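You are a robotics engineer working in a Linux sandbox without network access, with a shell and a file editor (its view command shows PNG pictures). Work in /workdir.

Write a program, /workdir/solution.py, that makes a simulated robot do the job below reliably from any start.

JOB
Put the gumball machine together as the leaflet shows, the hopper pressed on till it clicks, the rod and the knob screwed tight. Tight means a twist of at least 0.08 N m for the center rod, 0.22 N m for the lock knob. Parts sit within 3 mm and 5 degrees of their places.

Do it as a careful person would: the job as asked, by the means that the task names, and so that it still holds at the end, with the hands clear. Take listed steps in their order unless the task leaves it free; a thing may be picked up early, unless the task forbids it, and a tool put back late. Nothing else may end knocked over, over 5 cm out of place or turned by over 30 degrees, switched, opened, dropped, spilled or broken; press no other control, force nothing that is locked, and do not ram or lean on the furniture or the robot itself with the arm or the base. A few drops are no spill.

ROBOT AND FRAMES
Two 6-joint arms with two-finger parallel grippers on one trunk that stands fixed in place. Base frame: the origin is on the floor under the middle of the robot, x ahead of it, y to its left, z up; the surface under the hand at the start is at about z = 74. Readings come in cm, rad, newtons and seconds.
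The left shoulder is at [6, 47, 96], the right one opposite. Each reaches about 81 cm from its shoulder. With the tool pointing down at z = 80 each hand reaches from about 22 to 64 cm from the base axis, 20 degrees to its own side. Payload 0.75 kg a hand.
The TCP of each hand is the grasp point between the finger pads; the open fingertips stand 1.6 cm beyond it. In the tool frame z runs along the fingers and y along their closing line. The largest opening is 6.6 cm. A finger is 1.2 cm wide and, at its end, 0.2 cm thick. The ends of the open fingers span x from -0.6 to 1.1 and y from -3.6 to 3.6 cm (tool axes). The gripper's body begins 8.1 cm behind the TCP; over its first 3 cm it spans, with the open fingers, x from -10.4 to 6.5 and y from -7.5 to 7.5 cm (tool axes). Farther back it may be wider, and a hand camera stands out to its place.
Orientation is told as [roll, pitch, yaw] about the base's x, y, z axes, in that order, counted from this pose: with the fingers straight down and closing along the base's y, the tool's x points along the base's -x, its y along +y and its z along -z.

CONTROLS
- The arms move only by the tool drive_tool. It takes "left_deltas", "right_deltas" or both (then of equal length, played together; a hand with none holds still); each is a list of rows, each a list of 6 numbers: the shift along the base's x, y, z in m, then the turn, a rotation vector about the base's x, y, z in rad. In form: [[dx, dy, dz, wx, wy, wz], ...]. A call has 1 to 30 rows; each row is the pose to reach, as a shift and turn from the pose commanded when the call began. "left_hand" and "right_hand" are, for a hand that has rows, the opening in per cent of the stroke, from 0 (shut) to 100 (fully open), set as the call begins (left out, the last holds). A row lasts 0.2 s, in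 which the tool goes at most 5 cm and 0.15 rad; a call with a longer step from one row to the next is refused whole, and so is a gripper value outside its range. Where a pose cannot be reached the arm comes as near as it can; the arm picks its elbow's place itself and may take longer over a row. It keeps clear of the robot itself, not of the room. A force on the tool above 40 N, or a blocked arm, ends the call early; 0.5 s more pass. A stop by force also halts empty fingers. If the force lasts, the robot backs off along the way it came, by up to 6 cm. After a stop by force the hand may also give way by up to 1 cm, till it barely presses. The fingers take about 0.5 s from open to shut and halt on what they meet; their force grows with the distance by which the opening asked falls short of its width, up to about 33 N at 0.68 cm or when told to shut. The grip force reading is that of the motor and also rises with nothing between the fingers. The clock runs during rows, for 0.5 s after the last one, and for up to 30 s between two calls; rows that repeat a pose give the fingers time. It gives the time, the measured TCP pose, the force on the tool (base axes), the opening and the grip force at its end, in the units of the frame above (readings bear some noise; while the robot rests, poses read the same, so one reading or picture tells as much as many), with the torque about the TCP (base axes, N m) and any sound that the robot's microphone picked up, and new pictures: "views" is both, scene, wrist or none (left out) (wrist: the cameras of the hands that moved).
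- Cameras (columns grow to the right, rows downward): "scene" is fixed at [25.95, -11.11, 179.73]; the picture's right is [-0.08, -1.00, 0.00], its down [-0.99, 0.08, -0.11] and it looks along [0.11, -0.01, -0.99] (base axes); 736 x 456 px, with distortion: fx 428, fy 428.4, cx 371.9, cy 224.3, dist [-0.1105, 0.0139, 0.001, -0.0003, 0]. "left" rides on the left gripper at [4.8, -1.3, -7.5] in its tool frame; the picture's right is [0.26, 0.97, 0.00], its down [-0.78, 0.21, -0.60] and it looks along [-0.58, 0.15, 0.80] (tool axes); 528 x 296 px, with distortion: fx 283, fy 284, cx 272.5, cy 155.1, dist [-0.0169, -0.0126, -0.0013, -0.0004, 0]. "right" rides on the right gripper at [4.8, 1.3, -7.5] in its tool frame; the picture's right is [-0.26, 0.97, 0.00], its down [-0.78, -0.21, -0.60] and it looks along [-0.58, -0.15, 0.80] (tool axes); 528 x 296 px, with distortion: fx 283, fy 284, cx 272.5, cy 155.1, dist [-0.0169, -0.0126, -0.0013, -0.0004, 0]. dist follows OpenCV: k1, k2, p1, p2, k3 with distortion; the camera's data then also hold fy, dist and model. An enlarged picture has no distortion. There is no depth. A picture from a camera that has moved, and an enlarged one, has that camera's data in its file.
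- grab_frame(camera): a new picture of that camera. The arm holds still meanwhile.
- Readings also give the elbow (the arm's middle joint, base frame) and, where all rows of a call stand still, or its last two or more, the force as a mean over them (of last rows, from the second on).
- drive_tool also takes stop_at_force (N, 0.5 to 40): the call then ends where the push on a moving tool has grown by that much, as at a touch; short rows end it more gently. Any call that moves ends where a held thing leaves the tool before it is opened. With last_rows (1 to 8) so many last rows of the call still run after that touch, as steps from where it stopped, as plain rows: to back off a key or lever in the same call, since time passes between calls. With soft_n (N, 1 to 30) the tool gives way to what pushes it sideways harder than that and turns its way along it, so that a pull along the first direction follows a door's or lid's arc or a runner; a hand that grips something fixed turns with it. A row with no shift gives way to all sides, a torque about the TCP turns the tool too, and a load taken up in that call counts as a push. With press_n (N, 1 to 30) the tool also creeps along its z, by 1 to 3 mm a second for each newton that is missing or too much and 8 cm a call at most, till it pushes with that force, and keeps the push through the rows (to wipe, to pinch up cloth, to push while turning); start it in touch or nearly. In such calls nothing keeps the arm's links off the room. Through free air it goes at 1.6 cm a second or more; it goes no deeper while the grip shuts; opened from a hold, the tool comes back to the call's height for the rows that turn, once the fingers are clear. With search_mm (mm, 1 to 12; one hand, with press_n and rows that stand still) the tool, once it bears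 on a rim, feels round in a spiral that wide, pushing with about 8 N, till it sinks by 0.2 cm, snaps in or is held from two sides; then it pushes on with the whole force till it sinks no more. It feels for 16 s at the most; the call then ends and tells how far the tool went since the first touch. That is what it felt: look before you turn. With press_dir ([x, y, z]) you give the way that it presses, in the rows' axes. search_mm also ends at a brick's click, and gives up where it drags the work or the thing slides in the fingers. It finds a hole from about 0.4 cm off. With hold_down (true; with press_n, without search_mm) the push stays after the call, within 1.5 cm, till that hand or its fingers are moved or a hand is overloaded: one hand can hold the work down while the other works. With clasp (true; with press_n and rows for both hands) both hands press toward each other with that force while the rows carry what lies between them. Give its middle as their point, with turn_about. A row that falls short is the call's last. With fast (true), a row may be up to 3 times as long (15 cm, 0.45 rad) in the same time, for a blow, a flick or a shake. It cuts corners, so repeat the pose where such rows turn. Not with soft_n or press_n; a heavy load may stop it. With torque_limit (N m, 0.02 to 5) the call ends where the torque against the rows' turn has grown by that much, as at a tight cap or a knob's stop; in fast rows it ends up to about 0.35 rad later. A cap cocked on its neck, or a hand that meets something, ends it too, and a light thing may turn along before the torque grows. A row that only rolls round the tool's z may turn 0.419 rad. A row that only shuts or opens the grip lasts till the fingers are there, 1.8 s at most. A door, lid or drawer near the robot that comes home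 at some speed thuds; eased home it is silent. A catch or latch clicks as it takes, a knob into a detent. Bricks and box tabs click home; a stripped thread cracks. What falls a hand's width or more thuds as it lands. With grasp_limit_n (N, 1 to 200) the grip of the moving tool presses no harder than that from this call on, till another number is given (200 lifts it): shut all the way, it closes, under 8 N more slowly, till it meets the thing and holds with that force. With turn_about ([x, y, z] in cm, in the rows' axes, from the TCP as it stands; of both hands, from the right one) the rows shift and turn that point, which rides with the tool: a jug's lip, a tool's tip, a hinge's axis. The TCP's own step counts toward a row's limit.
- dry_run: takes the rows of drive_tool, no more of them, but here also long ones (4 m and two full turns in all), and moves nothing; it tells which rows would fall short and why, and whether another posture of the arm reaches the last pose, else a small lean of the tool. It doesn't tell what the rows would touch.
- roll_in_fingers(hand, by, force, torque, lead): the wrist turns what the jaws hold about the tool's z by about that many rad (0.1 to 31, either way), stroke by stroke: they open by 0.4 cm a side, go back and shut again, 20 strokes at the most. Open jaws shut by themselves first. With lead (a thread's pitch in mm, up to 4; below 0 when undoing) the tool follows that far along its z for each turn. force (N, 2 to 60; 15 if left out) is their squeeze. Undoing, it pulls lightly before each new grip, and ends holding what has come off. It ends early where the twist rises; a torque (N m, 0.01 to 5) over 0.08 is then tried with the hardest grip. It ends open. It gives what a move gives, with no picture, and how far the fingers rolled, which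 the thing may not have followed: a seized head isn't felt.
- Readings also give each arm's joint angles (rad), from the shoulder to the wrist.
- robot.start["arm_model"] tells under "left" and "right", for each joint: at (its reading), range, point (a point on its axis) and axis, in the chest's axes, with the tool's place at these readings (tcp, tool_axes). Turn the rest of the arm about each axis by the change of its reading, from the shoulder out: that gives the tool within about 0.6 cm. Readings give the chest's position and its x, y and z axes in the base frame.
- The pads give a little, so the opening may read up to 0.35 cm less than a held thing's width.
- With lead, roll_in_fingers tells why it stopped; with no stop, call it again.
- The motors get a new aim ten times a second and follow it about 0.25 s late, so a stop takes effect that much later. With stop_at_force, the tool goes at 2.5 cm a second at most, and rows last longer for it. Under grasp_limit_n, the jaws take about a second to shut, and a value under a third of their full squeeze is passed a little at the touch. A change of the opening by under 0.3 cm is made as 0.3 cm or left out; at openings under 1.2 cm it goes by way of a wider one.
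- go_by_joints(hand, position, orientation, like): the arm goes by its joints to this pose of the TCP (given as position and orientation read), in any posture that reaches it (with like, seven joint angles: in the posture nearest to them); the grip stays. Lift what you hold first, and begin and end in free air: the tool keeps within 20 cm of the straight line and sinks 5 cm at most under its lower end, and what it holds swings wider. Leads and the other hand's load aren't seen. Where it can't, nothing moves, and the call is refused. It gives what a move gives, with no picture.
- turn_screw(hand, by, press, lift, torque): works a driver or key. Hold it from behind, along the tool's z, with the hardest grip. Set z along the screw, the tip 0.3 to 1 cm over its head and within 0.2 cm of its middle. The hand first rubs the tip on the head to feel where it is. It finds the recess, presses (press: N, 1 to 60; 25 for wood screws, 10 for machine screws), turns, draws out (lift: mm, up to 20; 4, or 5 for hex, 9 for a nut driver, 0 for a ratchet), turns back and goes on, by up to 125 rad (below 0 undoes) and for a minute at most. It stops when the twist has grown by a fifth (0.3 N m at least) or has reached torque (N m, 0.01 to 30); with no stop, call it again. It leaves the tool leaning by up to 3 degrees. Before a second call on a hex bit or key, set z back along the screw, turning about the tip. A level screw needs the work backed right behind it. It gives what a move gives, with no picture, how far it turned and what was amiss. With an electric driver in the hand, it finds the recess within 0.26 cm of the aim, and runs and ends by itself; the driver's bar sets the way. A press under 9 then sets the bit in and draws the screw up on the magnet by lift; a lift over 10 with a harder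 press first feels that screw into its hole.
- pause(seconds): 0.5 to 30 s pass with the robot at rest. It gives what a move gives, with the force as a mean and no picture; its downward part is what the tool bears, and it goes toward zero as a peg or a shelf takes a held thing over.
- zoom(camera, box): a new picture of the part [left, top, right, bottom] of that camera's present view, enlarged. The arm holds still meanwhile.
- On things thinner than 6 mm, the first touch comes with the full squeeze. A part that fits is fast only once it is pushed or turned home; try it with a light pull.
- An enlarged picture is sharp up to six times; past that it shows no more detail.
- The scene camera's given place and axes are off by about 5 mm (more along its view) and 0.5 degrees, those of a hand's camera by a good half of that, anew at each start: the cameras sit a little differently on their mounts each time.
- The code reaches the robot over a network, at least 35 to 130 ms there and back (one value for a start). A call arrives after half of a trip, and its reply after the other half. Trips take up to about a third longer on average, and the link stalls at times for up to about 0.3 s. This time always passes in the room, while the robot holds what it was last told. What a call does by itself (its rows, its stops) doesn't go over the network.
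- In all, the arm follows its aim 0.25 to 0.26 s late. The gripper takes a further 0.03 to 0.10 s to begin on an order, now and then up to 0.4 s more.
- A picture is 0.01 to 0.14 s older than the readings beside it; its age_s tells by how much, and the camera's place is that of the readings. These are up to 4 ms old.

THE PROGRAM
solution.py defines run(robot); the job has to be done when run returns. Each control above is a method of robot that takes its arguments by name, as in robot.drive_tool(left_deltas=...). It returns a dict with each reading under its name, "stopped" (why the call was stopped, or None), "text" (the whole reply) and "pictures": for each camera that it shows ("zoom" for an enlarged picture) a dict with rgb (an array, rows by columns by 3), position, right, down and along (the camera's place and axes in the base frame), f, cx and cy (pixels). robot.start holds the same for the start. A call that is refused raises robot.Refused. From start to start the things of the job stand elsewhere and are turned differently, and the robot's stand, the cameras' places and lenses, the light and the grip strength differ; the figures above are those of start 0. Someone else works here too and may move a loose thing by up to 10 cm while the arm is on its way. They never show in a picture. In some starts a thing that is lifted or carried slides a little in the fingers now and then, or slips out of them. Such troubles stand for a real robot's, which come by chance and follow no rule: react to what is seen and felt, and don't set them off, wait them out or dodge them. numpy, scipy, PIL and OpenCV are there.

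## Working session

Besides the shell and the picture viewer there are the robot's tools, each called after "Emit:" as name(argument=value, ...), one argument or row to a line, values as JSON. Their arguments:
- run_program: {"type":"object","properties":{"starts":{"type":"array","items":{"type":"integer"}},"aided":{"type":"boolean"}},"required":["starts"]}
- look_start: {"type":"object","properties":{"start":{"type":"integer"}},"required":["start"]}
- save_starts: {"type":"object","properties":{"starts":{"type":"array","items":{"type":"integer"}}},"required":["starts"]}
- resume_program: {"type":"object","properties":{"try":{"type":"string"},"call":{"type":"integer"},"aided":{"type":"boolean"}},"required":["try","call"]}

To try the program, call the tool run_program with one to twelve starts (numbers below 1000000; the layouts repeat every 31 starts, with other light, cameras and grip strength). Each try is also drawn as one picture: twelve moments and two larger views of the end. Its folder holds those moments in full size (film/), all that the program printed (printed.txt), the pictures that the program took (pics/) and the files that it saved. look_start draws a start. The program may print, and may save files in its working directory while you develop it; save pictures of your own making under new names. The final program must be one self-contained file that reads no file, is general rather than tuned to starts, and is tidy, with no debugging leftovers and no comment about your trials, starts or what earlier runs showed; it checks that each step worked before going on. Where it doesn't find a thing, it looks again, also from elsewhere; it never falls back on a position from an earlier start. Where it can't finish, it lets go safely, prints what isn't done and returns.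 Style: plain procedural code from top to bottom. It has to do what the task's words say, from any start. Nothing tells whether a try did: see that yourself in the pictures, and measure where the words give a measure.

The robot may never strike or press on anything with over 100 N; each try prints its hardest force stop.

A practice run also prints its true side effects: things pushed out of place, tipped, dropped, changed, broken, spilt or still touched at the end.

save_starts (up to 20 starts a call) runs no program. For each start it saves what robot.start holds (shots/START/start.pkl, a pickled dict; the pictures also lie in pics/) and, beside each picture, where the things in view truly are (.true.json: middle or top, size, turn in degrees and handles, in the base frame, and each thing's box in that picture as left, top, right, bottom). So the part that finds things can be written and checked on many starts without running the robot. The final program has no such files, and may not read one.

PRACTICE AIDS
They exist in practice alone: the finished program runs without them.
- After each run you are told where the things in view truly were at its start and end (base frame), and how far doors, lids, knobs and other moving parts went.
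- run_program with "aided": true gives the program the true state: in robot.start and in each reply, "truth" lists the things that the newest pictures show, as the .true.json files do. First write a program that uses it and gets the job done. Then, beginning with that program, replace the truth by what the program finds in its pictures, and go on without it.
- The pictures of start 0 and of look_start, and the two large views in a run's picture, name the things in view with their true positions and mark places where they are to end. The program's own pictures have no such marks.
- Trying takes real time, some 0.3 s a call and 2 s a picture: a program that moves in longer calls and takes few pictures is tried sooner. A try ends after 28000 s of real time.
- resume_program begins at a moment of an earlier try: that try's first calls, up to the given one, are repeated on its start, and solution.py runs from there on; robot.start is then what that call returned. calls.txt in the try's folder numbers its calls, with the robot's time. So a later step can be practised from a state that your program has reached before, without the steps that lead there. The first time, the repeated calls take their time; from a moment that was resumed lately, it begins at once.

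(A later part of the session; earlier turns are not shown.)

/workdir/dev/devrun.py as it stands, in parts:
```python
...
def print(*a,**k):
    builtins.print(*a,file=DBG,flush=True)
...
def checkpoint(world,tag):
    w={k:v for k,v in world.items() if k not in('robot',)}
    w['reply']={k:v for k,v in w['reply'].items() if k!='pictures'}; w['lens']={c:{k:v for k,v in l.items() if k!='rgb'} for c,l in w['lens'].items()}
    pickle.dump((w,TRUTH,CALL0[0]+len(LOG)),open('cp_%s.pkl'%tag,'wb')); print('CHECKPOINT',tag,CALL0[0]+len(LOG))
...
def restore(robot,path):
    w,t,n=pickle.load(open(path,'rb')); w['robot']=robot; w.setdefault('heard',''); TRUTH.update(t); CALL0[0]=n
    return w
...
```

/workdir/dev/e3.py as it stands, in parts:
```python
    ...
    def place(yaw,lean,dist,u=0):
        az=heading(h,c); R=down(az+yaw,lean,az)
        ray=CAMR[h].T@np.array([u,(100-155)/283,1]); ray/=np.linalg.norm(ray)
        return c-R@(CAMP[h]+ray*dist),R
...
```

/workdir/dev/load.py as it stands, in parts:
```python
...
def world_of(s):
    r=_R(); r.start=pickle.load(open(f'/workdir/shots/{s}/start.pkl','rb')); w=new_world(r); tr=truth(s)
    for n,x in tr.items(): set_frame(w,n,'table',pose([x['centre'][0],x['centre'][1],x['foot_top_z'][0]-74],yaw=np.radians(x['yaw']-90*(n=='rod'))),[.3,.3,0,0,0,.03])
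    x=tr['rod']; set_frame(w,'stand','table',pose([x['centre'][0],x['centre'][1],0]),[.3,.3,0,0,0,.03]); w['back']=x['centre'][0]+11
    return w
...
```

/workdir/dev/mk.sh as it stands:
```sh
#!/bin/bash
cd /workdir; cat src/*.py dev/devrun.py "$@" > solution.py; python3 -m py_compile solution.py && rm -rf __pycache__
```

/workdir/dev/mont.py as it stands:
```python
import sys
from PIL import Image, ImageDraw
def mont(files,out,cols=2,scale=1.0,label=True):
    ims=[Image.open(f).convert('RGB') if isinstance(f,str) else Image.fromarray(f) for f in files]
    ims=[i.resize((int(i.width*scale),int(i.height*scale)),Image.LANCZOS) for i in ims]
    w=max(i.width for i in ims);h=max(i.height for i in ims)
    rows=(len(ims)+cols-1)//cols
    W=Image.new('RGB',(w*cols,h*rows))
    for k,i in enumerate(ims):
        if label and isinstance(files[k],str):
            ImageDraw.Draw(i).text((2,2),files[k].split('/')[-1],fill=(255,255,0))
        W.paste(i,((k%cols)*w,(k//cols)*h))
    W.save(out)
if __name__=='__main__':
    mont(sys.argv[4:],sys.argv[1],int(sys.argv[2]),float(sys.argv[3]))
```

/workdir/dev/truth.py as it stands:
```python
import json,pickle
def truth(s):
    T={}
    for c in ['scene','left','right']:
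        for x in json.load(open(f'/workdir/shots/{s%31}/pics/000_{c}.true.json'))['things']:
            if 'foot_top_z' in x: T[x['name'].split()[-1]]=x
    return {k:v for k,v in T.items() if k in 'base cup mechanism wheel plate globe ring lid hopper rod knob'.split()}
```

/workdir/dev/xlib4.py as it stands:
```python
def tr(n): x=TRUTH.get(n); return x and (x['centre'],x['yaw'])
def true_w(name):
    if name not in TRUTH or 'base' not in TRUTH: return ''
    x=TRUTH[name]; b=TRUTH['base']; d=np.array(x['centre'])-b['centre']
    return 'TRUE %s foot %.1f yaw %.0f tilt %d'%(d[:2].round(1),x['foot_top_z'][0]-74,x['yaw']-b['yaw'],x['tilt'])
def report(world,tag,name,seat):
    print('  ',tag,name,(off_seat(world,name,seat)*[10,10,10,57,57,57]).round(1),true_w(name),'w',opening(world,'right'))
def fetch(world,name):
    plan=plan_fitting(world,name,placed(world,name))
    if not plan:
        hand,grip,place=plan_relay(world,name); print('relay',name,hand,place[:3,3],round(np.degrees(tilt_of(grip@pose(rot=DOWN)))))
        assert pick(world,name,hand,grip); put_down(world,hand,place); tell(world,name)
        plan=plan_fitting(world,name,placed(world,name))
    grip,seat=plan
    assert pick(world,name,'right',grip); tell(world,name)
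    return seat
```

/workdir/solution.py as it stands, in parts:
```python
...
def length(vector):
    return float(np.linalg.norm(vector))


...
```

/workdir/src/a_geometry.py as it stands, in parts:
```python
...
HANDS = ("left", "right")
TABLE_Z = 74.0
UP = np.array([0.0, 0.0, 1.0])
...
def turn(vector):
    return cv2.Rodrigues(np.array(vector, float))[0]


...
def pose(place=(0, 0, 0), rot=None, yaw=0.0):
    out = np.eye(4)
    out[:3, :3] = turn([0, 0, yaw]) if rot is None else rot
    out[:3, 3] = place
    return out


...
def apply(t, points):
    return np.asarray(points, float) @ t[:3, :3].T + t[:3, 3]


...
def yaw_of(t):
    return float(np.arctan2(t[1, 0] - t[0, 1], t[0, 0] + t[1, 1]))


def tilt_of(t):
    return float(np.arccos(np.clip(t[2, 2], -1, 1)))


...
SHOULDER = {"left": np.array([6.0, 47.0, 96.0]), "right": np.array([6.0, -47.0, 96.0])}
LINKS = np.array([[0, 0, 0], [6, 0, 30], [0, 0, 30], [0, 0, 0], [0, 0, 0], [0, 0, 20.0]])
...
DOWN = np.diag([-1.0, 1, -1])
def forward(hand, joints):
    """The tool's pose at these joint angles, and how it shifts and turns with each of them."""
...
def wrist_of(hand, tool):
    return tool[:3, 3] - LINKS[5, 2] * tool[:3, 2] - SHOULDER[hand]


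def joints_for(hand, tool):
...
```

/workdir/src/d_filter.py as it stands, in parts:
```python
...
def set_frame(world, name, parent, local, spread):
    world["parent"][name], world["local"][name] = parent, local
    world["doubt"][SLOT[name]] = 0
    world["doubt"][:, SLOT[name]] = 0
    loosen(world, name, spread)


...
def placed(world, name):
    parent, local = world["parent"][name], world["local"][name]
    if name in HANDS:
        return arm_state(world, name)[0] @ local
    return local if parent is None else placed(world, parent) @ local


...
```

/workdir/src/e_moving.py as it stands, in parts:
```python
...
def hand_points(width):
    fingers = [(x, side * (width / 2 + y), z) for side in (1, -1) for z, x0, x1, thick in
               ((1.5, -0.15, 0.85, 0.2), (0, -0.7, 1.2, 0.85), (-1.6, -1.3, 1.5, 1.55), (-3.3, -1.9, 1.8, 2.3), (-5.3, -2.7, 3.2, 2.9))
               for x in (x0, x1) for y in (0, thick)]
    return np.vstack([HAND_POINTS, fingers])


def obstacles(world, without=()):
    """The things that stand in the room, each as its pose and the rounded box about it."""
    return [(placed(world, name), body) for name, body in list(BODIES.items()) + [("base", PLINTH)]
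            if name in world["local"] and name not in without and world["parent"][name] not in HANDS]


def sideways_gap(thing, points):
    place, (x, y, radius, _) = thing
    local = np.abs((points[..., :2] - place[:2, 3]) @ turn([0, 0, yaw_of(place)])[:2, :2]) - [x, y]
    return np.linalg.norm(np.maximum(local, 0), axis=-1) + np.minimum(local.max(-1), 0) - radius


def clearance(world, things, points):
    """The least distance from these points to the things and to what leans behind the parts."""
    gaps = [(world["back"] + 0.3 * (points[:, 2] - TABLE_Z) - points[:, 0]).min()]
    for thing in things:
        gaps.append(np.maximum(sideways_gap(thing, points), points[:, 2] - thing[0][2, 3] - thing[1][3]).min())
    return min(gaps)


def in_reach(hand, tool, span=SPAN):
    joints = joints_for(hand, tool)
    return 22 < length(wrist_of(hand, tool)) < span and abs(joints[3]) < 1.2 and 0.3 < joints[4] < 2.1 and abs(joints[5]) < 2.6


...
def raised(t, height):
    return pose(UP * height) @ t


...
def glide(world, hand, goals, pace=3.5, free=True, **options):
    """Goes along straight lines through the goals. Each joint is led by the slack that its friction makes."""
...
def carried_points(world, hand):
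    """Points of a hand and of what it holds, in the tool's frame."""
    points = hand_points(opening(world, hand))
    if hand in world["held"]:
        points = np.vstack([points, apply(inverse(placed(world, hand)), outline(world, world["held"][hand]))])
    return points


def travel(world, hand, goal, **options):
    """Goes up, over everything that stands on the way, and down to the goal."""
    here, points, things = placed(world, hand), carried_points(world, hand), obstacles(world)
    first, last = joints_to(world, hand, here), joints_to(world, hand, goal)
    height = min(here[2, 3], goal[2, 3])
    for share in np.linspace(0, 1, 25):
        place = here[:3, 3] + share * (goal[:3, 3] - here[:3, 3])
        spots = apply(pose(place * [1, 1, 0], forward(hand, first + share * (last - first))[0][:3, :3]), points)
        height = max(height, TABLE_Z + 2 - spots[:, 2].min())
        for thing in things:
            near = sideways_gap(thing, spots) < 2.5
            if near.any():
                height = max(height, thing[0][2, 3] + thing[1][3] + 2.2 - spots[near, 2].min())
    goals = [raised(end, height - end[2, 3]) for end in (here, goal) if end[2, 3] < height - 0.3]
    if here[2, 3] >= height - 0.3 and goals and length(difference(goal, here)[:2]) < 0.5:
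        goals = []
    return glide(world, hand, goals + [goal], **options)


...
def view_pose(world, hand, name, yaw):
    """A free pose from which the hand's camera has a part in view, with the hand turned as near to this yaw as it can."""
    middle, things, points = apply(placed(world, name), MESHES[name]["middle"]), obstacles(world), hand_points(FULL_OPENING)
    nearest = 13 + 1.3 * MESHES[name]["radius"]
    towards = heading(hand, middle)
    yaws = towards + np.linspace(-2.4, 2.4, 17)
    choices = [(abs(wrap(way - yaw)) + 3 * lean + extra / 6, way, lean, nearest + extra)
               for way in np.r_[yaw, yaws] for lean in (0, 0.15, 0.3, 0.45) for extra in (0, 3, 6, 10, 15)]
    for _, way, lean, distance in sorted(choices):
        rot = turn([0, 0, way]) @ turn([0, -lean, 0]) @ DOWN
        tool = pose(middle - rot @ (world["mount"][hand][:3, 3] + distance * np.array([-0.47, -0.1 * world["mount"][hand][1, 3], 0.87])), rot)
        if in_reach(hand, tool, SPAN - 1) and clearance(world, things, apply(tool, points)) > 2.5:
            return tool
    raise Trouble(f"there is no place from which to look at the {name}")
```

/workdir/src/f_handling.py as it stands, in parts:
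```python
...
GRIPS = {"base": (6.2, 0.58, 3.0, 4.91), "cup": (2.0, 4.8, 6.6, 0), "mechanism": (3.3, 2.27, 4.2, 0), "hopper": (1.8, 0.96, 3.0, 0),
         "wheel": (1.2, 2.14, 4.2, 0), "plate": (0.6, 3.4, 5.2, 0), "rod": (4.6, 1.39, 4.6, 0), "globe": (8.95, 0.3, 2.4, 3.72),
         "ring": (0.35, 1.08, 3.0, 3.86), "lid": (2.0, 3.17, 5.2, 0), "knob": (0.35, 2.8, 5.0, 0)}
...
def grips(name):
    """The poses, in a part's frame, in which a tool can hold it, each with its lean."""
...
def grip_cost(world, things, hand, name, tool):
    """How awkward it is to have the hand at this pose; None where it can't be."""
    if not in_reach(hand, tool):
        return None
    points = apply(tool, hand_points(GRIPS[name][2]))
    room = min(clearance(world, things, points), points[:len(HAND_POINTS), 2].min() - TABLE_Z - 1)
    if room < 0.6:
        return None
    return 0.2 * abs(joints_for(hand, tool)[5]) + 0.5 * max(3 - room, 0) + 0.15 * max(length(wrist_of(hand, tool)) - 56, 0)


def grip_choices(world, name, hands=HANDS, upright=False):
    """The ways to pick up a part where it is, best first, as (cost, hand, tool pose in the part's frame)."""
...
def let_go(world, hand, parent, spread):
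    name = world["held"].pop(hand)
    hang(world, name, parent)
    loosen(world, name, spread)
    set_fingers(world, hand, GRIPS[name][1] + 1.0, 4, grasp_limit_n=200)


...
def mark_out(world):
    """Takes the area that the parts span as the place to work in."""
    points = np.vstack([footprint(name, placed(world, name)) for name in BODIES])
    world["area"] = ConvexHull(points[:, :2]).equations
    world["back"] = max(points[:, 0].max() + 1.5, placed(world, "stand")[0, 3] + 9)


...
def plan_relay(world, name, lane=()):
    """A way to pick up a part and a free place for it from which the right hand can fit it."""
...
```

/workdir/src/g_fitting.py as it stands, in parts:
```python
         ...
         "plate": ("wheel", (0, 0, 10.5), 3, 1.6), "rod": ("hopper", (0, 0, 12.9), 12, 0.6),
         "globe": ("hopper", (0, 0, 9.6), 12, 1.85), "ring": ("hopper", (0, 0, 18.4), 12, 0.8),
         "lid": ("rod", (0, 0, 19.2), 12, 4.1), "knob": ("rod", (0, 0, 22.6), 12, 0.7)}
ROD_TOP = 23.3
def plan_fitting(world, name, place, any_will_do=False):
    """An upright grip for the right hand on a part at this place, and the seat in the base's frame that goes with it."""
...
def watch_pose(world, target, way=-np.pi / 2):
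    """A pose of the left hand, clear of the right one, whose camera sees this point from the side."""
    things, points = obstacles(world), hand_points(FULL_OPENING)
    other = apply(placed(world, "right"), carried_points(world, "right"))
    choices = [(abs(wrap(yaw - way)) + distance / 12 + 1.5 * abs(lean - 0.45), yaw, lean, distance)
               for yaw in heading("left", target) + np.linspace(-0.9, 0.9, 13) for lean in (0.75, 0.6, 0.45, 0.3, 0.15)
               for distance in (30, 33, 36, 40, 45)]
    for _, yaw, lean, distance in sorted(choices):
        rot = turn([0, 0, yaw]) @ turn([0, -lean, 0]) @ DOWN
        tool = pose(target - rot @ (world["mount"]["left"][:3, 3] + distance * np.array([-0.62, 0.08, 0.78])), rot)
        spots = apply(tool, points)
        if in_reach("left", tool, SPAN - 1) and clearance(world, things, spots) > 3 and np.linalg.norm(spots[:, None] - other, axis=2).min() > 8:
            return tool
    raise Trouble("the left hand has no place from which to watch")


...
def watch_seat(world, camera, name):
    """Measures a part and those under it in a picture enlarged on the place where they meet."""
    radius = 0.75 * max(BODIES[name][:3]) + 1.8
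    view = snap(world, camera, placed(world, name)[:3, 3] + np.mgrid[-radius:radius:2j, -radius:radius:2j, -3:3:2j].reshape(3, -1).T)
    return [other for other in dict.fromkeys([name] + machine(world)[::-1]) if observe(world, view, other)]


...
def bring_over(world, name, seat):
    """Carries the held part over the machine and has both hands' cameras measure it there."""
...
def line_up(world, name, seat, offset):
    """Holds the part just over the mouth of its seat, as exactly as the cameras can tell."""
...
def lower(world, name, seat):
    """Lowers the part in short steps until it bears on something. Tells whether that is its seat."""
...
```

Emit:
resume_program(
  try="032_start8",
  call=669,
  aided=true,
)

```text
start 8: the program ran to its end; ended at 1298 s after 116 calls; force stops 0; side effects: none; picture: runs/036_start8/film.png
truly, at the start (base frame, cm): machine base middle [46.7, -16.3, 78.5], turned -91.0 degrees; coin cup middle [35.6, -6.9, 75.9], turned -178.0 degrees; coin mechanism middle [29.0, 11.3, 76.2], turned -101.0 degrees; candy wheel middle [63.8, -5.4, 75.2], turned -75.0 degrees; brush plate middle [53.9, 8.7, 74.8], turned 17.0 degrees; globe middle [56.4, -44.5, 78.8], turned 139.0 degrees; sealing ring middle [32.3, -23.5, 74.6], turned -44.0 degrees; machine lid middle [39.2, -41.7, 75.5], turned 56.0 degrees; hopper middle [41.8, 9.2, 76.5], turned 164.0 degrees; center rod middle [58.3, -27.5, 79.9], turned 90.0 degrees; lock knob middle [60.7, -13.8, 75.0], turned -14.0 degrees
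truly, at the end (base frame, cm): machine base middle [46.8, -16.2, 78.5], turned -92.0 degrees; coin mechanism middle [41.6, -16.2, 80.7], turned -91.0 degrees; candy wheel middle [46.8, -16.3, 84.9], turned -91.0 degrees; brush plate middle [46.6, -16.3, 85.3], turned -92.0 degrees; globe middle [46.8, -16.3, 88.4], turned 149.0 degrees; sealing ring middle [46.9, -16.3, 93.1], turned -92.0 degrees; machine lid middle [39.2, -41.7, 75.5], turned 56.0 degrees; hopper middle [46.8, -16.2, 85.0], turned 89.0 degrees; center rod middle [46.8, -16.2, 91.8], turned 178.0 degrees; lock knob middle [60.7, -13.8, 75.0], turned -14.0 degrees; gumball machine leaflet middle [80.5, -12.8, 87.3], turned -88.0 degrees
```

```bash
cd /workdir; grep -v obs runs/036_start8/dbg.txt | cut -c1-190
```

```text
===== globe
   pick miss [-0.1 -0.1 -1.1  0.   0.1 -0. ]
   width 0.32
   TRUE globe [56.1, -44.7, 82.2] 140.0 tilt 1 [77.3, 87.2] | est [ 56.28 -44.51  82.32] 139.9 tilt 1.3
CHECKPOINT hglobe 684
   over globe [  0.1  -1.1 151.2  -0.4   0.1   0.3] TRUE [ 0.  -0.1] foot 24.4 yaw 241 tilt 1 w 0.32
   lined globe [ 1.5 -0.1 22.  -0.3 -0.1  0.6] TRUE [0.1 0. ] foot 11.6 yaw 241 tilt 1 w 0.32
   lined globe [ 0.4 -0.9 20.4  0.  -0.1  0.2] TRUE [ 0.  -0.1] foot 11.5 yaw 240 tilt 1 w 0.32
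   lined globe [-0.3 -0.2 22.   0.   0.   0.2] TRUE [-0.1 -0.1] foot 11.7 yaw 240 tilt 1 w 0.32
    low 0.35 0.15 [-0.7 -0.4 20. ] [0.49, 0.2, -0.04]
    low 0.7 0.04 [-0.2 -0.4 15.4] [0.78, 0.68, 0.56]
    low 1.05 0.09 [ 0.2  0.1 12.5] [0.68, 0.37, 0.33]
    low 1.4 0.04 [-0.3 -0.1  8.5] [0.46, 0.37, -0.05]
    low 1.75 0.01 [-0.8 -0.7  4.7] [0.39, 0.16, 0.63]
    low 2.1 0.06 [-1.1 -0.6  1.8] [0.36, 0.45, 0.4]
    low 2.45 0.32 [-0.3 -0.6  0.9] [0.53, -0.16, 4.02]
    low 2.8 0.64 [ 0.7 -0.5  0.7] [0.18, -0.21, 12.88]
   lowered globe [ 0.3 -2.2 -1.4 -1.4 -0.5  1.2] TRUE [ 0.  -0.1] foot 9.6 yaw 241 tilt 0 w 0.32
CHECKPOINT iglobe 726
   released globe [ 0.2 -1.8 -2.7 -0.1 -0.5  0.5] TRUE [ 0.  -0.1] foot 9.6 yaw 241 tilt 0 w 1.32
CHECKPOINT jglobe 730
===== ring
   pick miss [ 0.3  0.1 -0.1  0.1 -0.2  0.1]
   width 1.0
   TRUE ring [32.5, -23.7, 78.6] -44.0 tilt 1 [77.9, 79.3] | est [ 32.69 -23.91  78.67] -43.8 tilt 0.8
CHECKPOINT hring 747
   over ring [-0.6 -2.8 63.  -2.7 -0.9 -0.9] TRUE [-0.1 -0.2] foot 24.4 yaw 0 tilt 3 w 0.97
   lined ring [ 0.3 -0.6 11.9  0.4 -0.3 -0.7] TRUE [ 0.  -0.1] foot 19.5 yaw 0 tilt 0 w 0.97
   lined ring [ 0.5 -1.3 12.2 -0.2 -0.  -0. ] TRUE [ 0.  -0.1] foot 19.5 yaw 1 tilt 1 w 0.96
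   lined ring [ 0.4 -0.7 12.2 -0.1 -0.2 -0.2] TRUE [ 0.  -0.1] foot 19.6 yaw 1 tilt 1 w 0.97
    low 0.35 0.05 [ 0.4 -0.3  9.3] [0.86, 0.39, 1.05]
    low 0.7 -0.14 [ 0.1 -0.6  3.9] [0.69, 0.75, 1.02]
    low 1.05 0.01 [ 0.4 -0.6  1.9] [0.33, 0.84, 1.58]
    low 1.4 0.31 [ 1.  -0.1  1.4] [-1.43, 0.35, 9.42]
    low 1.75 0.65 [1.6 0.7 1.2] [-1.08, 0.2, 14.49]
   lowered ring [ 1.2 -0.2  1.4  0.1 -0.4 -0.2] TRUE [0.1 0. ] foot 18.5 yaw 1 tilt 1 w 0.96
CHECKPOINT iring 781
   released ring [ 0.5 -0.3  1.5  0.5  0.2 -0.1] TRUE [ 0.1 -0.1] foot 18.5 yaw 0 tilt 0 w 2.06
CHECKPOINT jring 785
cpu 11 calls 116
```

```bash
cd /workdir; cp runs/036_start8/cp_jring.pkl dev/; python3 - <<'E'
def sub(path,a,b):
    s=open(path).read(); assert a in s,(path,a); open(path,'w').write(s.replace(a,b))
p='src/e_moving.py'
sub(p,'''def obstacles(world, without=()):''','''def arm_points(hand, tool, points):
    """These points of the tool, and points on the underside of the forearm, when the tool has this pose."""
    joints, wrist = joints_for(hand, tool), SHOULDER[hand] + wrist_of(hand, tool)
    axes = turn([0, 0, joints[0]])
    elbow = SHOULDER[hand] + axes @ turn([0, joints[1], 0]) @ LINKS[1]
    line = np.linspace(wrist, elbow, 8) - 4.5 * UP
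    return np.vstack([apply(tool, points), line + 3.5 * axes[:, 1], line, line - 3.5 * axes[:, 1]])


def obstacles(world, without=()):''')
sub(p,'''    gaps = [(world["back"] + 0.3 * (points[:, 2] - TABLE_Z) - points[:, 0]).min()]
    for thing in things:
        gaps.append(np.maximum(sideways_gap(thing, points), points[:, 2] - thing[0][2, 3] - thing[1][3]).min())
    return min(gaps)
''','''    return min([(world["back"] + 0.3 * (points[:, 2] - TABLE_Z) - points[:, 0]).min()] + [gap_to(thing, points) for thing in things])
''')
sub(p,'''def clearance(world, things, points):''','''def gap_to(thing, points):
    return np.maximum(sideways_gap(thing, points), points[:, 2] - thing[0][2, 3] - thing[1][3]).min()


def clearance(world, things, points):''')
sub(p,'''        place = here[:3, 3] + share * (goal[:3, 3] - here[:3, 3])
        spots = apply(pose(place * [1, 1, 0], forward(hand, first + share * (last - first))[0][:3, :3]), points)
        height = max(height, TABLE_Z + 2 - spots[:, 2].min())
        for thing in things:
            near = sideways_gap(thing, spots) < 2.5
            if near.any():
                height = max(height, thing[0][2, 3] + thing[1][3] + 2.2 - spots[near, 2].min())
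''','''        level = pose((here[:3, 3] + share * (goal[:3, 3] - here[:3, 3])) * [1, 1, 0], forward(hand, first + share * (last - first))[0][:3, :3])
        while height < 112:
            spots = arm_points(hand, raised(level, height), points)
            if min([spots[:, 2].min() - TABLE_Z] + [gap_to(thing, spots) for thing in things]) > 2.2:
                break
            height += 0.5
''')
sub(p,'clearance(world, things, apply(tool, points)) > 2.5','clearance(world, things, arm_points(hand, tool, points)) > 2.5')
sub('src/f_handling.py','points = apply(tool, hand_points(GRIPS[name][2]))','points = arm_points(hand, tool, hand_points(GRIPS[name][2]))')
sub('src/g_fitting.py','spots = apply(tool, points)','spots = arm_points("left", tool, points)')
sub('src/g_fitting.py','other = apply(placed(world, "right"), carried_points(world, "right"))','other = arm_points("right", placed(world, "right"), carried_points(world, "right"))')
sub('src/g_fitting.py','(0, 0, 18.4), 12, 0.8','(0, 0, 18.5), 12, 0.75')
E
cat > /tmp/q.py <<'E'
from load import *
w,_,_=pickle.load(open('dev/cp_jring.pkl','rb')); mark_out(w)
w2=world_of(8); mark_out(w2); w['area']=w2['area']; w['back']=w2['back']
for n in ('lid','knob'):
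    t=time.time(); p=plan_fitting(w,n,placed(w,n)); print(n,p is not None,time.time()-t)
    c=grip_choices(w,n); print([(round(a,1),h,round(tilt_of(g@pose(rot=DOWN)),2)) for a,h,g in c[:5]],time.time()-t)
    r=plan_relay(w,n); print(r and (r[0],r[2][:3,3]),time.time()-t)
E
dev/py /tmp/q.py
```

```text
lid True 0.025818347930908203
[(np.float64(0.0), 'right', 0.0), (np.float64(0.0), 'right', 0.0), (np.float64(0.1), 'right', 0.0), (np.float64(0.1), 'right', 0.0), (np.float64(0.1), 'right', 0.0)] 0.09395170211791992
('right', array([32.5, -2.5, 74. ])) 0.27418017387390137
knob False 0.0023148059844970703
[(np.float64(3.8), 'right', 0.75)] 0.03815579414367676
('right', array([27.5,  0. , 74. ])) 0.09373235702514648
```

```bash
cd /workdir; cat > dev/x13.py <<'E'
def main(robot):
    world=restore(robot,'/workdir/dev/cp_jring.pkl'); hand='right'
    for name in ['lid','knob']:
        print('=====',name); seat=fetch(world,name); world['seat']=seat; checkpoint(world,'h'+name)
        bring_over(world,name,seat); line_up(world,name,seat,np.zeros(3)); ok=lower(world,name,seat)
        checkpoint(world,'i'+name)
        let_go(world,hand,'rod',[.05,.05,.1,.02,.02,.02])
        if name=='lid': glide(world,hand,[raised(placed(world,hand),7)],pace=1.5)
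        for c in HANDS: watch_seat(world,c,name)
        report(world,'released',name,seat); checkpoint(world,'j'+name)
E
dev/mk.sh dev/xlib4.py dev/x13.py
```

```text
(no output)
```

Emit:
resume_program(
  try="036_start8",
  call=785,
  aided=true,
)

```text
start 8: the program ran to its end; ended at 1385 s after 56 calls; force stops 0; side effects: none; picture: runs/037_start8/film.png
truly, at the start (base frame, cm): machine base middle [46.7, -16.3, 78.5], turned -91.0 degrees; coin cup middle [35.6, -6.9, 75.9], turned -178.0 degrees; coin mechanism middle [29.0, 11.3, 76.2], turned -101.0 degrees; candy wheel middle [63.8, -5.4, 75.2], turned -75.0 degrees; brush plate middle [53.9, 8.7, 74.8], turned 17.0 degrees; globe middle [56.4, -44.5, 78.8], turned 139.0 degrees; sealing ring middle [32.3, -23.5, 74.6], turned -44.0 degrees; machine lid middle [39.2, -41.7, 75.5], turned 56.0 degrees; hopper middle [41.8, 9.2, 76.5], turned 164.0 degrees; center rod middle [58.3, -27.5, 79.9], turned 90.0 degrees; lock knob middle [60.7, -13.8, 75.0], turned -14.0 degrees
truly, at the end (base frame, cm): machine base middle [46.8, -16.2, 78.5], turned -92.0 degrees; coin mechanism middle [41.6, -16.2, 80.7], turned -91.0 degrees; candy wheel middle [46.8, -16.3, 84.9], turned -91.0 degrees; brush plate middle [46.6, -16.3, 85.3], turned -92.0 degrees; globe middle [46.8, -16.3, 88.4], turned 149.0 degrees; sealing ring middle [46.9, -16.3, 93.1], turned -92.0 degrees; machine lid middle [46.8, -16.3, 94.6], turned 66.0 degrees; hopper middle [46.8, -16.2, 85.0], turned 89.0 degrees; center rod middle [46.8, -16.2, 91.8], turned 178.0 degrees; lock knob middle [60.7, -13.8, 75.0], turned -14.0 degrees; gumball machine leaflet middle [80.5, -12.8, 87.3], turned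 -88.0 degrees
Traceback (most recent call last):
  File "solution.py", line 1315, in run
    try: main(Proxy(robot))
         ~~~~^^^^^^^^^^^^^^
  File "solution.py", line 1351, in main
    print('=====',name); seat=fetch(world,name); world['seat']=seat; checkpoint(world,'h'+name)
                              ~~~~~^^^^^^^^^^^^
  File "solution.py", line 1342, in fetch
    hand,grip,place=plan_relay(world,name); print('relay',name,hand,place[:3,3],round(np.degrees(tilt_of(grip@pose(rot=DOWN)))))
    ^^^^^^^^^^^^^^^
TypeError: cannot unpack non-iterable NoneType object
```

```bash
cd /workdir; grep -v obs runs/037_start8/dbg.txt | cut -c1-190
```

```text
===== lid
   pick miss [ 0.   0.6 -1.1 -0.1  0.   0. ]
   width 3.11
   TRUE lid [39.2, -41.7, 79.4] 56.0 tilt 0 [77.9, 81.0] | est [ 39.33 -41.71  79.54] 55.8 tilt 0.3
CHECKPOINT hlid 803
   over lid [-2.3  3.3 68.  -0.1 -0.4 -1.2] TRUE [-0.2  0.2] foot 25.8 yaw 151 tilt 0 w 3.11
   lined lid [ 0.4 -0.5 44.4 -0.2 -0.2  0.1] TRUE [ 0.1 -0.2] foot 23.4 yaw 152 tilt 0 w 3.11
   lined lid [-0.1 -0.2 44.6  0.3 -0.5 -0.1] TRUE [ 0.  -0.2] foot 23.5 yaw 152 tilt 1 w 3.11
    low 0.35 0.07 [ 0.4  0.  41.9] [5.12, 3.45, 0.87]
    low 0.7 0.1 [ 0.2 -0.6 38.7] [5.38, 3.85, 0.75]
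    low 1.05 0.24 [ 0.4 -0.1 36.6] [4.53, 3.58, 0.44]
    low 1.4 0.1 [ 0.3 -0.2 31.8] [4.45, 3.78, 1.04]
    low 1.75 0.35 [ 0.3  0.  30.8] [3.87, 4.06, 2.97]
    low 2.1 0.43 [ 0.1  0.3 28.1] [3.6, 4.14, 1.33]
    low 2.45 0.25 [-0.2  0.2 22.8] [4.4, 4.45, 0.83]
    low 2.8 0.18 [-0.9 -0.1 18.7] [5.12, 5.07, 1.72]
    low 3.15 0.51 [-0.8 -0.  18.5] [4.92, 5.4, 3.17]
    low 3.5 0.77 [-1.3  0.2 17.6] [5.02, 5.67, 2.39]
   lowered lid [-0.5 -0.3 20.4  0.4 -1.   0.5] TRUE [ 0.  -0.2] foot 20.9 yaw 158 tilt 2 w 3.17
CHECKPOINT ilid 837
   released lid [-0.5 -0.4 20.5  0.4 -1.   0.5] TRUE [ 0.  -0.1] foot 19.1 yaw 158 tilt 0 w 4.18
CHECKPOINT jlid 841
===== knob
Traceback (most recent call last):
  File "solution.py", line 1315, in run
    try: main(Proxy(robot))
         ~~~~^^^^^^^^^^^^^^
  File "solution.py", line 1351, in main
    print('=====',name); seat=fetch(world,name); world['seat']=seat; checkpoint(world,'h'+name)
                              ~~~~~^^^^^^^^^^^^
  File "solution.py", line 1342, in fetch
    hand,grip,place=plan_relay(world,name); print('relay',name,hand,place[:3,3],round(np.degrees(tilt_of(grip@pose(rot=DOWN)))))
    ^^^^^^^^^^^^^^^
TypeError: cannot unpack non-iterable NoneType object

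cpu 5 calls 56
```

```bash
cd /workdir; cp runs/037_start8/cp_jlid.pkl dev/; sed -i 's/(0, 0, 19.2), 12, 4.1/(0, 0, 19.1), 12, 4.2/' src/g_fitting.py; cat > /tmp/q.py <<'E'
from load import *
w,_,_=pickle.load(open('dev/cp_jlid.pkl','rb'))
set_frame(w,'lid','rod',pose([0,0,6.8]),[.05,.05,.1,.01,.01,.01])
n='knob'; place=placed(w,n); things=obstacles(w,[n]); out=[]
for g,lean in grips(n):
    T=place@g
    if in_reach('right',T):
        P=arm_points('right',T,hand_points(5)); out.append((round(clearance(w,things,P),1),round(clearance(w,things,P[-24:]),1),lean,round(yaw_of(T@pose(rot=DOWN)),2)))
print(sorted(out)[-8:])
E
dev/py /tmp/q.py
```

```text
[(np.float64(-2.5), np.float64(1.2), 0.75, 1.06), (np.float64(-1.9), np.float64(-0.6), 0.33, 1.06), (np.float64(-1.8), np.float64(-1.8), 0.33, 0.8), (np.float64(-0.6), np.float64(1.2), 0.48, 1.32), (np.float64(-0.6), np.float64(3.7), 0.75, 1.32), (np.float64(-0.5), np.float64(2.1), 0.62, 1.32), (np.float64(0.5), np.float64(3.7), 0.62, 1.59), (np.float64(0.5), np.float64(5.4), 0.75, 1.59)]
```

```bash
cd /workdir; cat > dev/x13.py <<'E'
def main(robot):
    world=restore(robot,'/workdir/dev/cp_jlid.pkl'); hand='right'; world['back']+=3
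    set_frame(world,'lid','rod',pose([0,0,6.8]),[.05,.05,.1,.01,.01,.01])
    for name in ['knob']:
        print('=====',name); seat=fetch(world,name); world['seat']=seat; checkpoint(world,'h'+name)
        bring_over(world,name,seat); line_up(world,name,seat,np.zeros(3)); ok=lower(world,name,seat)
        checkpoint(world,'i'+name)
        let_go(world,hand,'rod',[.05,.05,.1,.02,.02,.02])
        for c in HANDS: watch_seat(world,c,name)
        report(world,'released',name,seat); checkpoint(world,'j'+name)
E
dev/mk.sh dev/xlib4.py dev/x13.py
```

```text
(no output)
```

Emit:
resume_program(
  try="037_start8",
  call=841,
  aided=true,
)

```text
start 8: the program ran to its end; ended at 1385 s after 0 calls; force stops 0; side effects: none; picture: runs/038_start8/film.png
truly, at the start (base frame, cm): machine base middle [46.7, -16.3, 78.5], turned -91.0 degrees; coin cup middle [35.6, -6.9, 75.9], turned -178.0 degrees; coin mechanism middle [29.0, 11.3, 76.2], turned -101.0 degrees; candy wheel middle [63.8, -5.4, 75.2], turned -75.0 degrees; brush plate middle [53.9, 8.7, 74.8], turned 17.0 degrees; globe middle [56.4, -44.5, 78.8], turned 139.0 degrees; sealing ring middle [32.3, -23.5, 74.6], turned -44.0 degrees; machine lid middle [39.2, -41.7, 75.5], turned 56.0 degrees; hopper middle [41.8, 9.2, 76.5], turned 164.0 degrees; center rod middle [58.3, -27.5, 79.9], turned 90.0 degrees; lock knob middle [60.7, -13.8, 75.0], turned -14.0 degrees
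truly, at the end (base frame, cm): machine base middle [46.8, -16.2, 78.5], turned -92.0 degrees; coin mechanism middle [41.6, -16.2, 80.7], turned -91.0 degrees; candy wheel middle [46.8, -16.3, 84.9], turned -91.0 degrees; brush plate middle [46.6, -16.3, 85.3], turned -92.0 degrees; globe middle [46.8, -16.3, 88.4], turned 149.0 degrees; sealing ring middle [46.9, -16.3, 93.1], turned -92.0 degrees; machine lid middle [46.8, -16.3, 94.6], turned 66.0 degrees; hopper middle [46.8, -16.2, 85.0], turned 89.0 degrees; center rod middle [46.8, -16.2, 91.8], turned 178.0 degrees; lock knob middle [60.7, -13.8, 75.0], turned -14.0 degrees; gumball machine leaflet middle [80.5, -12.8, 87.3], turned -88.0 degrees
Traceback (most recent call last):
  File "solution.py", line 1315, in run
    try: main(Proxy(robot))
         ~~~~^^^^^^^^^^^^^^
  File "solution.py", line 1352, in main
    print('=====',name); seat=fetch(world,name); world['seat']=seat; checkpoint(world,'h'+name)
                              ~~~~~^^^^^^^^^^^^
  File "solution.py", line 1342, in fetch
    hand,grip,place=plan_relay(world,name); print('relay',name,hand,place[:3,3],round(np.degrees(tilt_of(grip@pose(rot=DOWN)))))
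    ^^^^^^^^^^^^^^^
TypeError: cannot unpack non-iterable NoneType object
```

```bash
cd /workdir; grep -v obs runs/038_start8/dbg.txt | cut -c1-190
```

```text
===== knob
Traceback (most recent call last):
  File "solution.py", line 1315, in run
    try: main(Proxy(robot))
         ~~~~^^^^^^^^^^^^^^
  File "solution.py", line 1352, in main
    print('=====',name); seat=fetch(world,name); world['seat']=seat; checkpoint(world,'h'+name)
                              ~~~~~^^^^^^^^^^^^
  File "solution.py", line 1342, in fetch
    hand,grip,place=plan_relay(world,name); print('relay',name,hand,place[:3,3],round(np.degrees(tilt_of(grip@pose(rot=DOWN)))))
    ^^^^^^^^^^^^^^^
TypeError: cannot unpack non-iterable NoneType object

cpu 0 calls 0
```

```bash
cd /workdir; cat > /tmp/q.py <<'E'
from load import *
import collections
P=collections.defaultdict(list)
for s in range(31):
    t=truth(s)
    for n,x in t.items(): P[n].append(x['centre'][:2])
    b=np.array(t['base']['centre']); print(s,b[:2],int(t['base']['yaw']),'R%.0f L%.0f'%(length(b[:2]-SHOULDER['right'][:2]),length(b[:2]-SHOULDER['left'][:2])),end=' | ' if s%3<2 else '\n')
print()
for n,p in P.items(): p=np.array(p); print(n,len(p),p.min(0),np.median(p,0),p.max(0))
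E
dev/py /tmp/q.py; grep -l 'base' runs/0{07,08,09,10,11,12}_*/printed.txt 2>/dev/null; for d in runs/0{07,08,09,10,11,12}_*; do if grep -q "for shift in" $d/solution.py; then echo $d; grep -E 'TRUE|^\[' $d/dbg.txt $d/printed.txt -h | cut -c1-150 | head -16; fi; done
```

```text
0 [ 41.5 -11.5] 14 R50 L68 | 1 [ 56.2 -16.9] 109 R59 L81 | 2 [ 54.3 -14.5] -90 R58 L78
3 [ 48.  -11.3] 25 R55 L72 | 4 [40.1 -6.5] -90 R53 L63 | 5 [44.3 11.4] 168 R70 L52
6 [45.9 -8.7] 84 R55 L69 | 7 [45.3 -9.2] -180 R55 L69 | 8 [ 46.7 -16.3] -91 R51 L75
9 [46.9 -4.6] -80 R59 L66 | 10 [ 46.3 -16. ] -90 R51 L75 | 11 [50.5 14.8] -102 R76 L55
12 [ 45.6 -14.2] -95 R51 L73 | 13 [ 53.2 -13.6] -86 R58 L77 | 14 [ 49.7 -16. ] 4 R54 L77
15 [43.1 -2.2] -91 R58 L62 | 16 [45.1  5.5] 111 R65 L57 | 17 [40.9 -9. ] -105 R52 L66
18 [ 45.9 -12.1] 147 R53 L71 | 19 [ 46.7 -10.5] 173 R55 L70 | 20 [ 41.1 -13.1] -89 R49 L70
21 [41.5 -2.3] 109 R57 L61 | 22 [42.6 -1.5] -89 R58 L61 | 23 [47.9 -9.6] -96 R56 L70
24 [ 41.3 -11.7] 5 R50 L68 | 25 [ 53.9 -16.4] 172 R57 L79 | 26 [ 34.  -11.7] 173 R45 L65
27 [46.3 -6. ] -90 R57 L67 | 28 [50.3  1.1] -96 R65 L64 | 29 [35.9  5. ] -83 R60 L52
30 [46.7  2. ] -6 R64 L61 | 
base 31 [ 34.  -16.9] [45.9 -9.6] [56.2 14.8]
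cup 31 [ 28.2 -25. ] [35.6  1.8] [63.1 28.8]
mechanism 31 [ 29.  -13.4] [33.6 13.6] [62.3 28.6]
wheel 31 [ 27.7 -33.1] [55.5 -0.6] [65.5 24.3]
plate 31 [ 30.4 -13.7] [58.  14.1] [67.5 30. ]
globe 31 [ 44.5 -50.2] [ 55.9 -36.3] [ 63.8 -18.8]
ring 31 [ 26.2 -33.8] [ 32. -18.] [49.2  8. ]
lid 31 [ 27.6 -47.6] [ 35.6 -36.1] [ 45.7 -23.2]
hopper 31 [ 29.1 -17.2] [43.8 12.7] [64.  29.7]
rod 31 [ 53.3 -27.5] [ 58.3 -17.5] [63.3 -7.5]
knob 30 [ 27.6 -27.5] [43.65 -4.55] [67.  20.1]
runs/011_start8/printed.txt
runs/012_start7
[11.0, 7.7, -1.2] [-0.04, 0.29, 0.09] [-1.3 -0.7  0.   0.1 -1.2  0. ]
   TRUE base [44.3, -9.8, 78.5] -179.0 tilt 0 [74.0, 83.0] | est [44.39 -9.97 78.6 ] -179.2 tilt 0.3
[9.7, 5.2, -0.9] [-0.2, 0.29, 0.16] [-3.3 -1.5  0.   0.4 -1.1  0. ]
   TRUE base [42.3, -10.6, 78.5] -179.0 tilt 0 [74.0, 83.0] | est [ 42.38 -10.75  78.6 ] -179.1 tilt 0.2
[10.2, 6.4, -2.2] [-0.15, 0.33, 0.15] [-5.5 -2.3  0.   0.4 -1.  -0.1]
   TRUE base [40.1, -11.4, 78.5] -179.0 tilt 0 [74.0, 83.0] | est [ 40.2  -11.44  78.58] -179.5 tilt 0.7
[9.8, 5.2, -1.9] [-0.25, 0.29, 0.13] [-7.5 -3.   0.1  0.2 -0.9 -0.1]
   TRUE base [38.1, -12.1, 78.5] -179.0 tilt 0 [74.0, 83.0] | est [ 38.2  -12.17  78.59] -179.5 tilt 0.8
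[-3.4, -3.9, 0.1] [0.09, -0.06, -0.03] [ 1.5  2.1  0.1  0.1  0.3 -0.1]
   TRUE base [38.1, -12.1, 78.5] -179.0 tilt 0 [74.0, 83.0] | est [ 39.69 -10.13  78.58] -179.5 tilt 0.3
[-3.1, -5.3, 0.5] [0.08, -0.07, 0.0] [ 3.   3.9 -0.1  0.2  0.3 -0. ]
   TRUE base [38.1, -12.1, 78.5] -179.0 tilt 0 [74.0, 83.0] | est [41.18 -8.27 78.42] -179.5 tilt 0.4
[-4.7, -5.7, 1.2] [0.07, -0.02, -0.01] [ 4.6  5.8 -0.1  0.1  0.2  0.3]
   TRUE base [38.1, -12.1, 78.5] -179.0 tilt 0 [74.0, 83.0] | est [42.85 -6.44 78.42] -179.2 tilt 0.2
[2.0, 2.0, 1.2] [-0.04, 0.04, 0.04] [ 4.9  6.6 -0.3 -0.1  0.2  0.2]
   TRUE base [38.1, -12.1, 78.5] -179.0 tilt 0 [74.0, 83.0] | est [43.16 -5.61 78.22] -179.2 tilt 0.2
```

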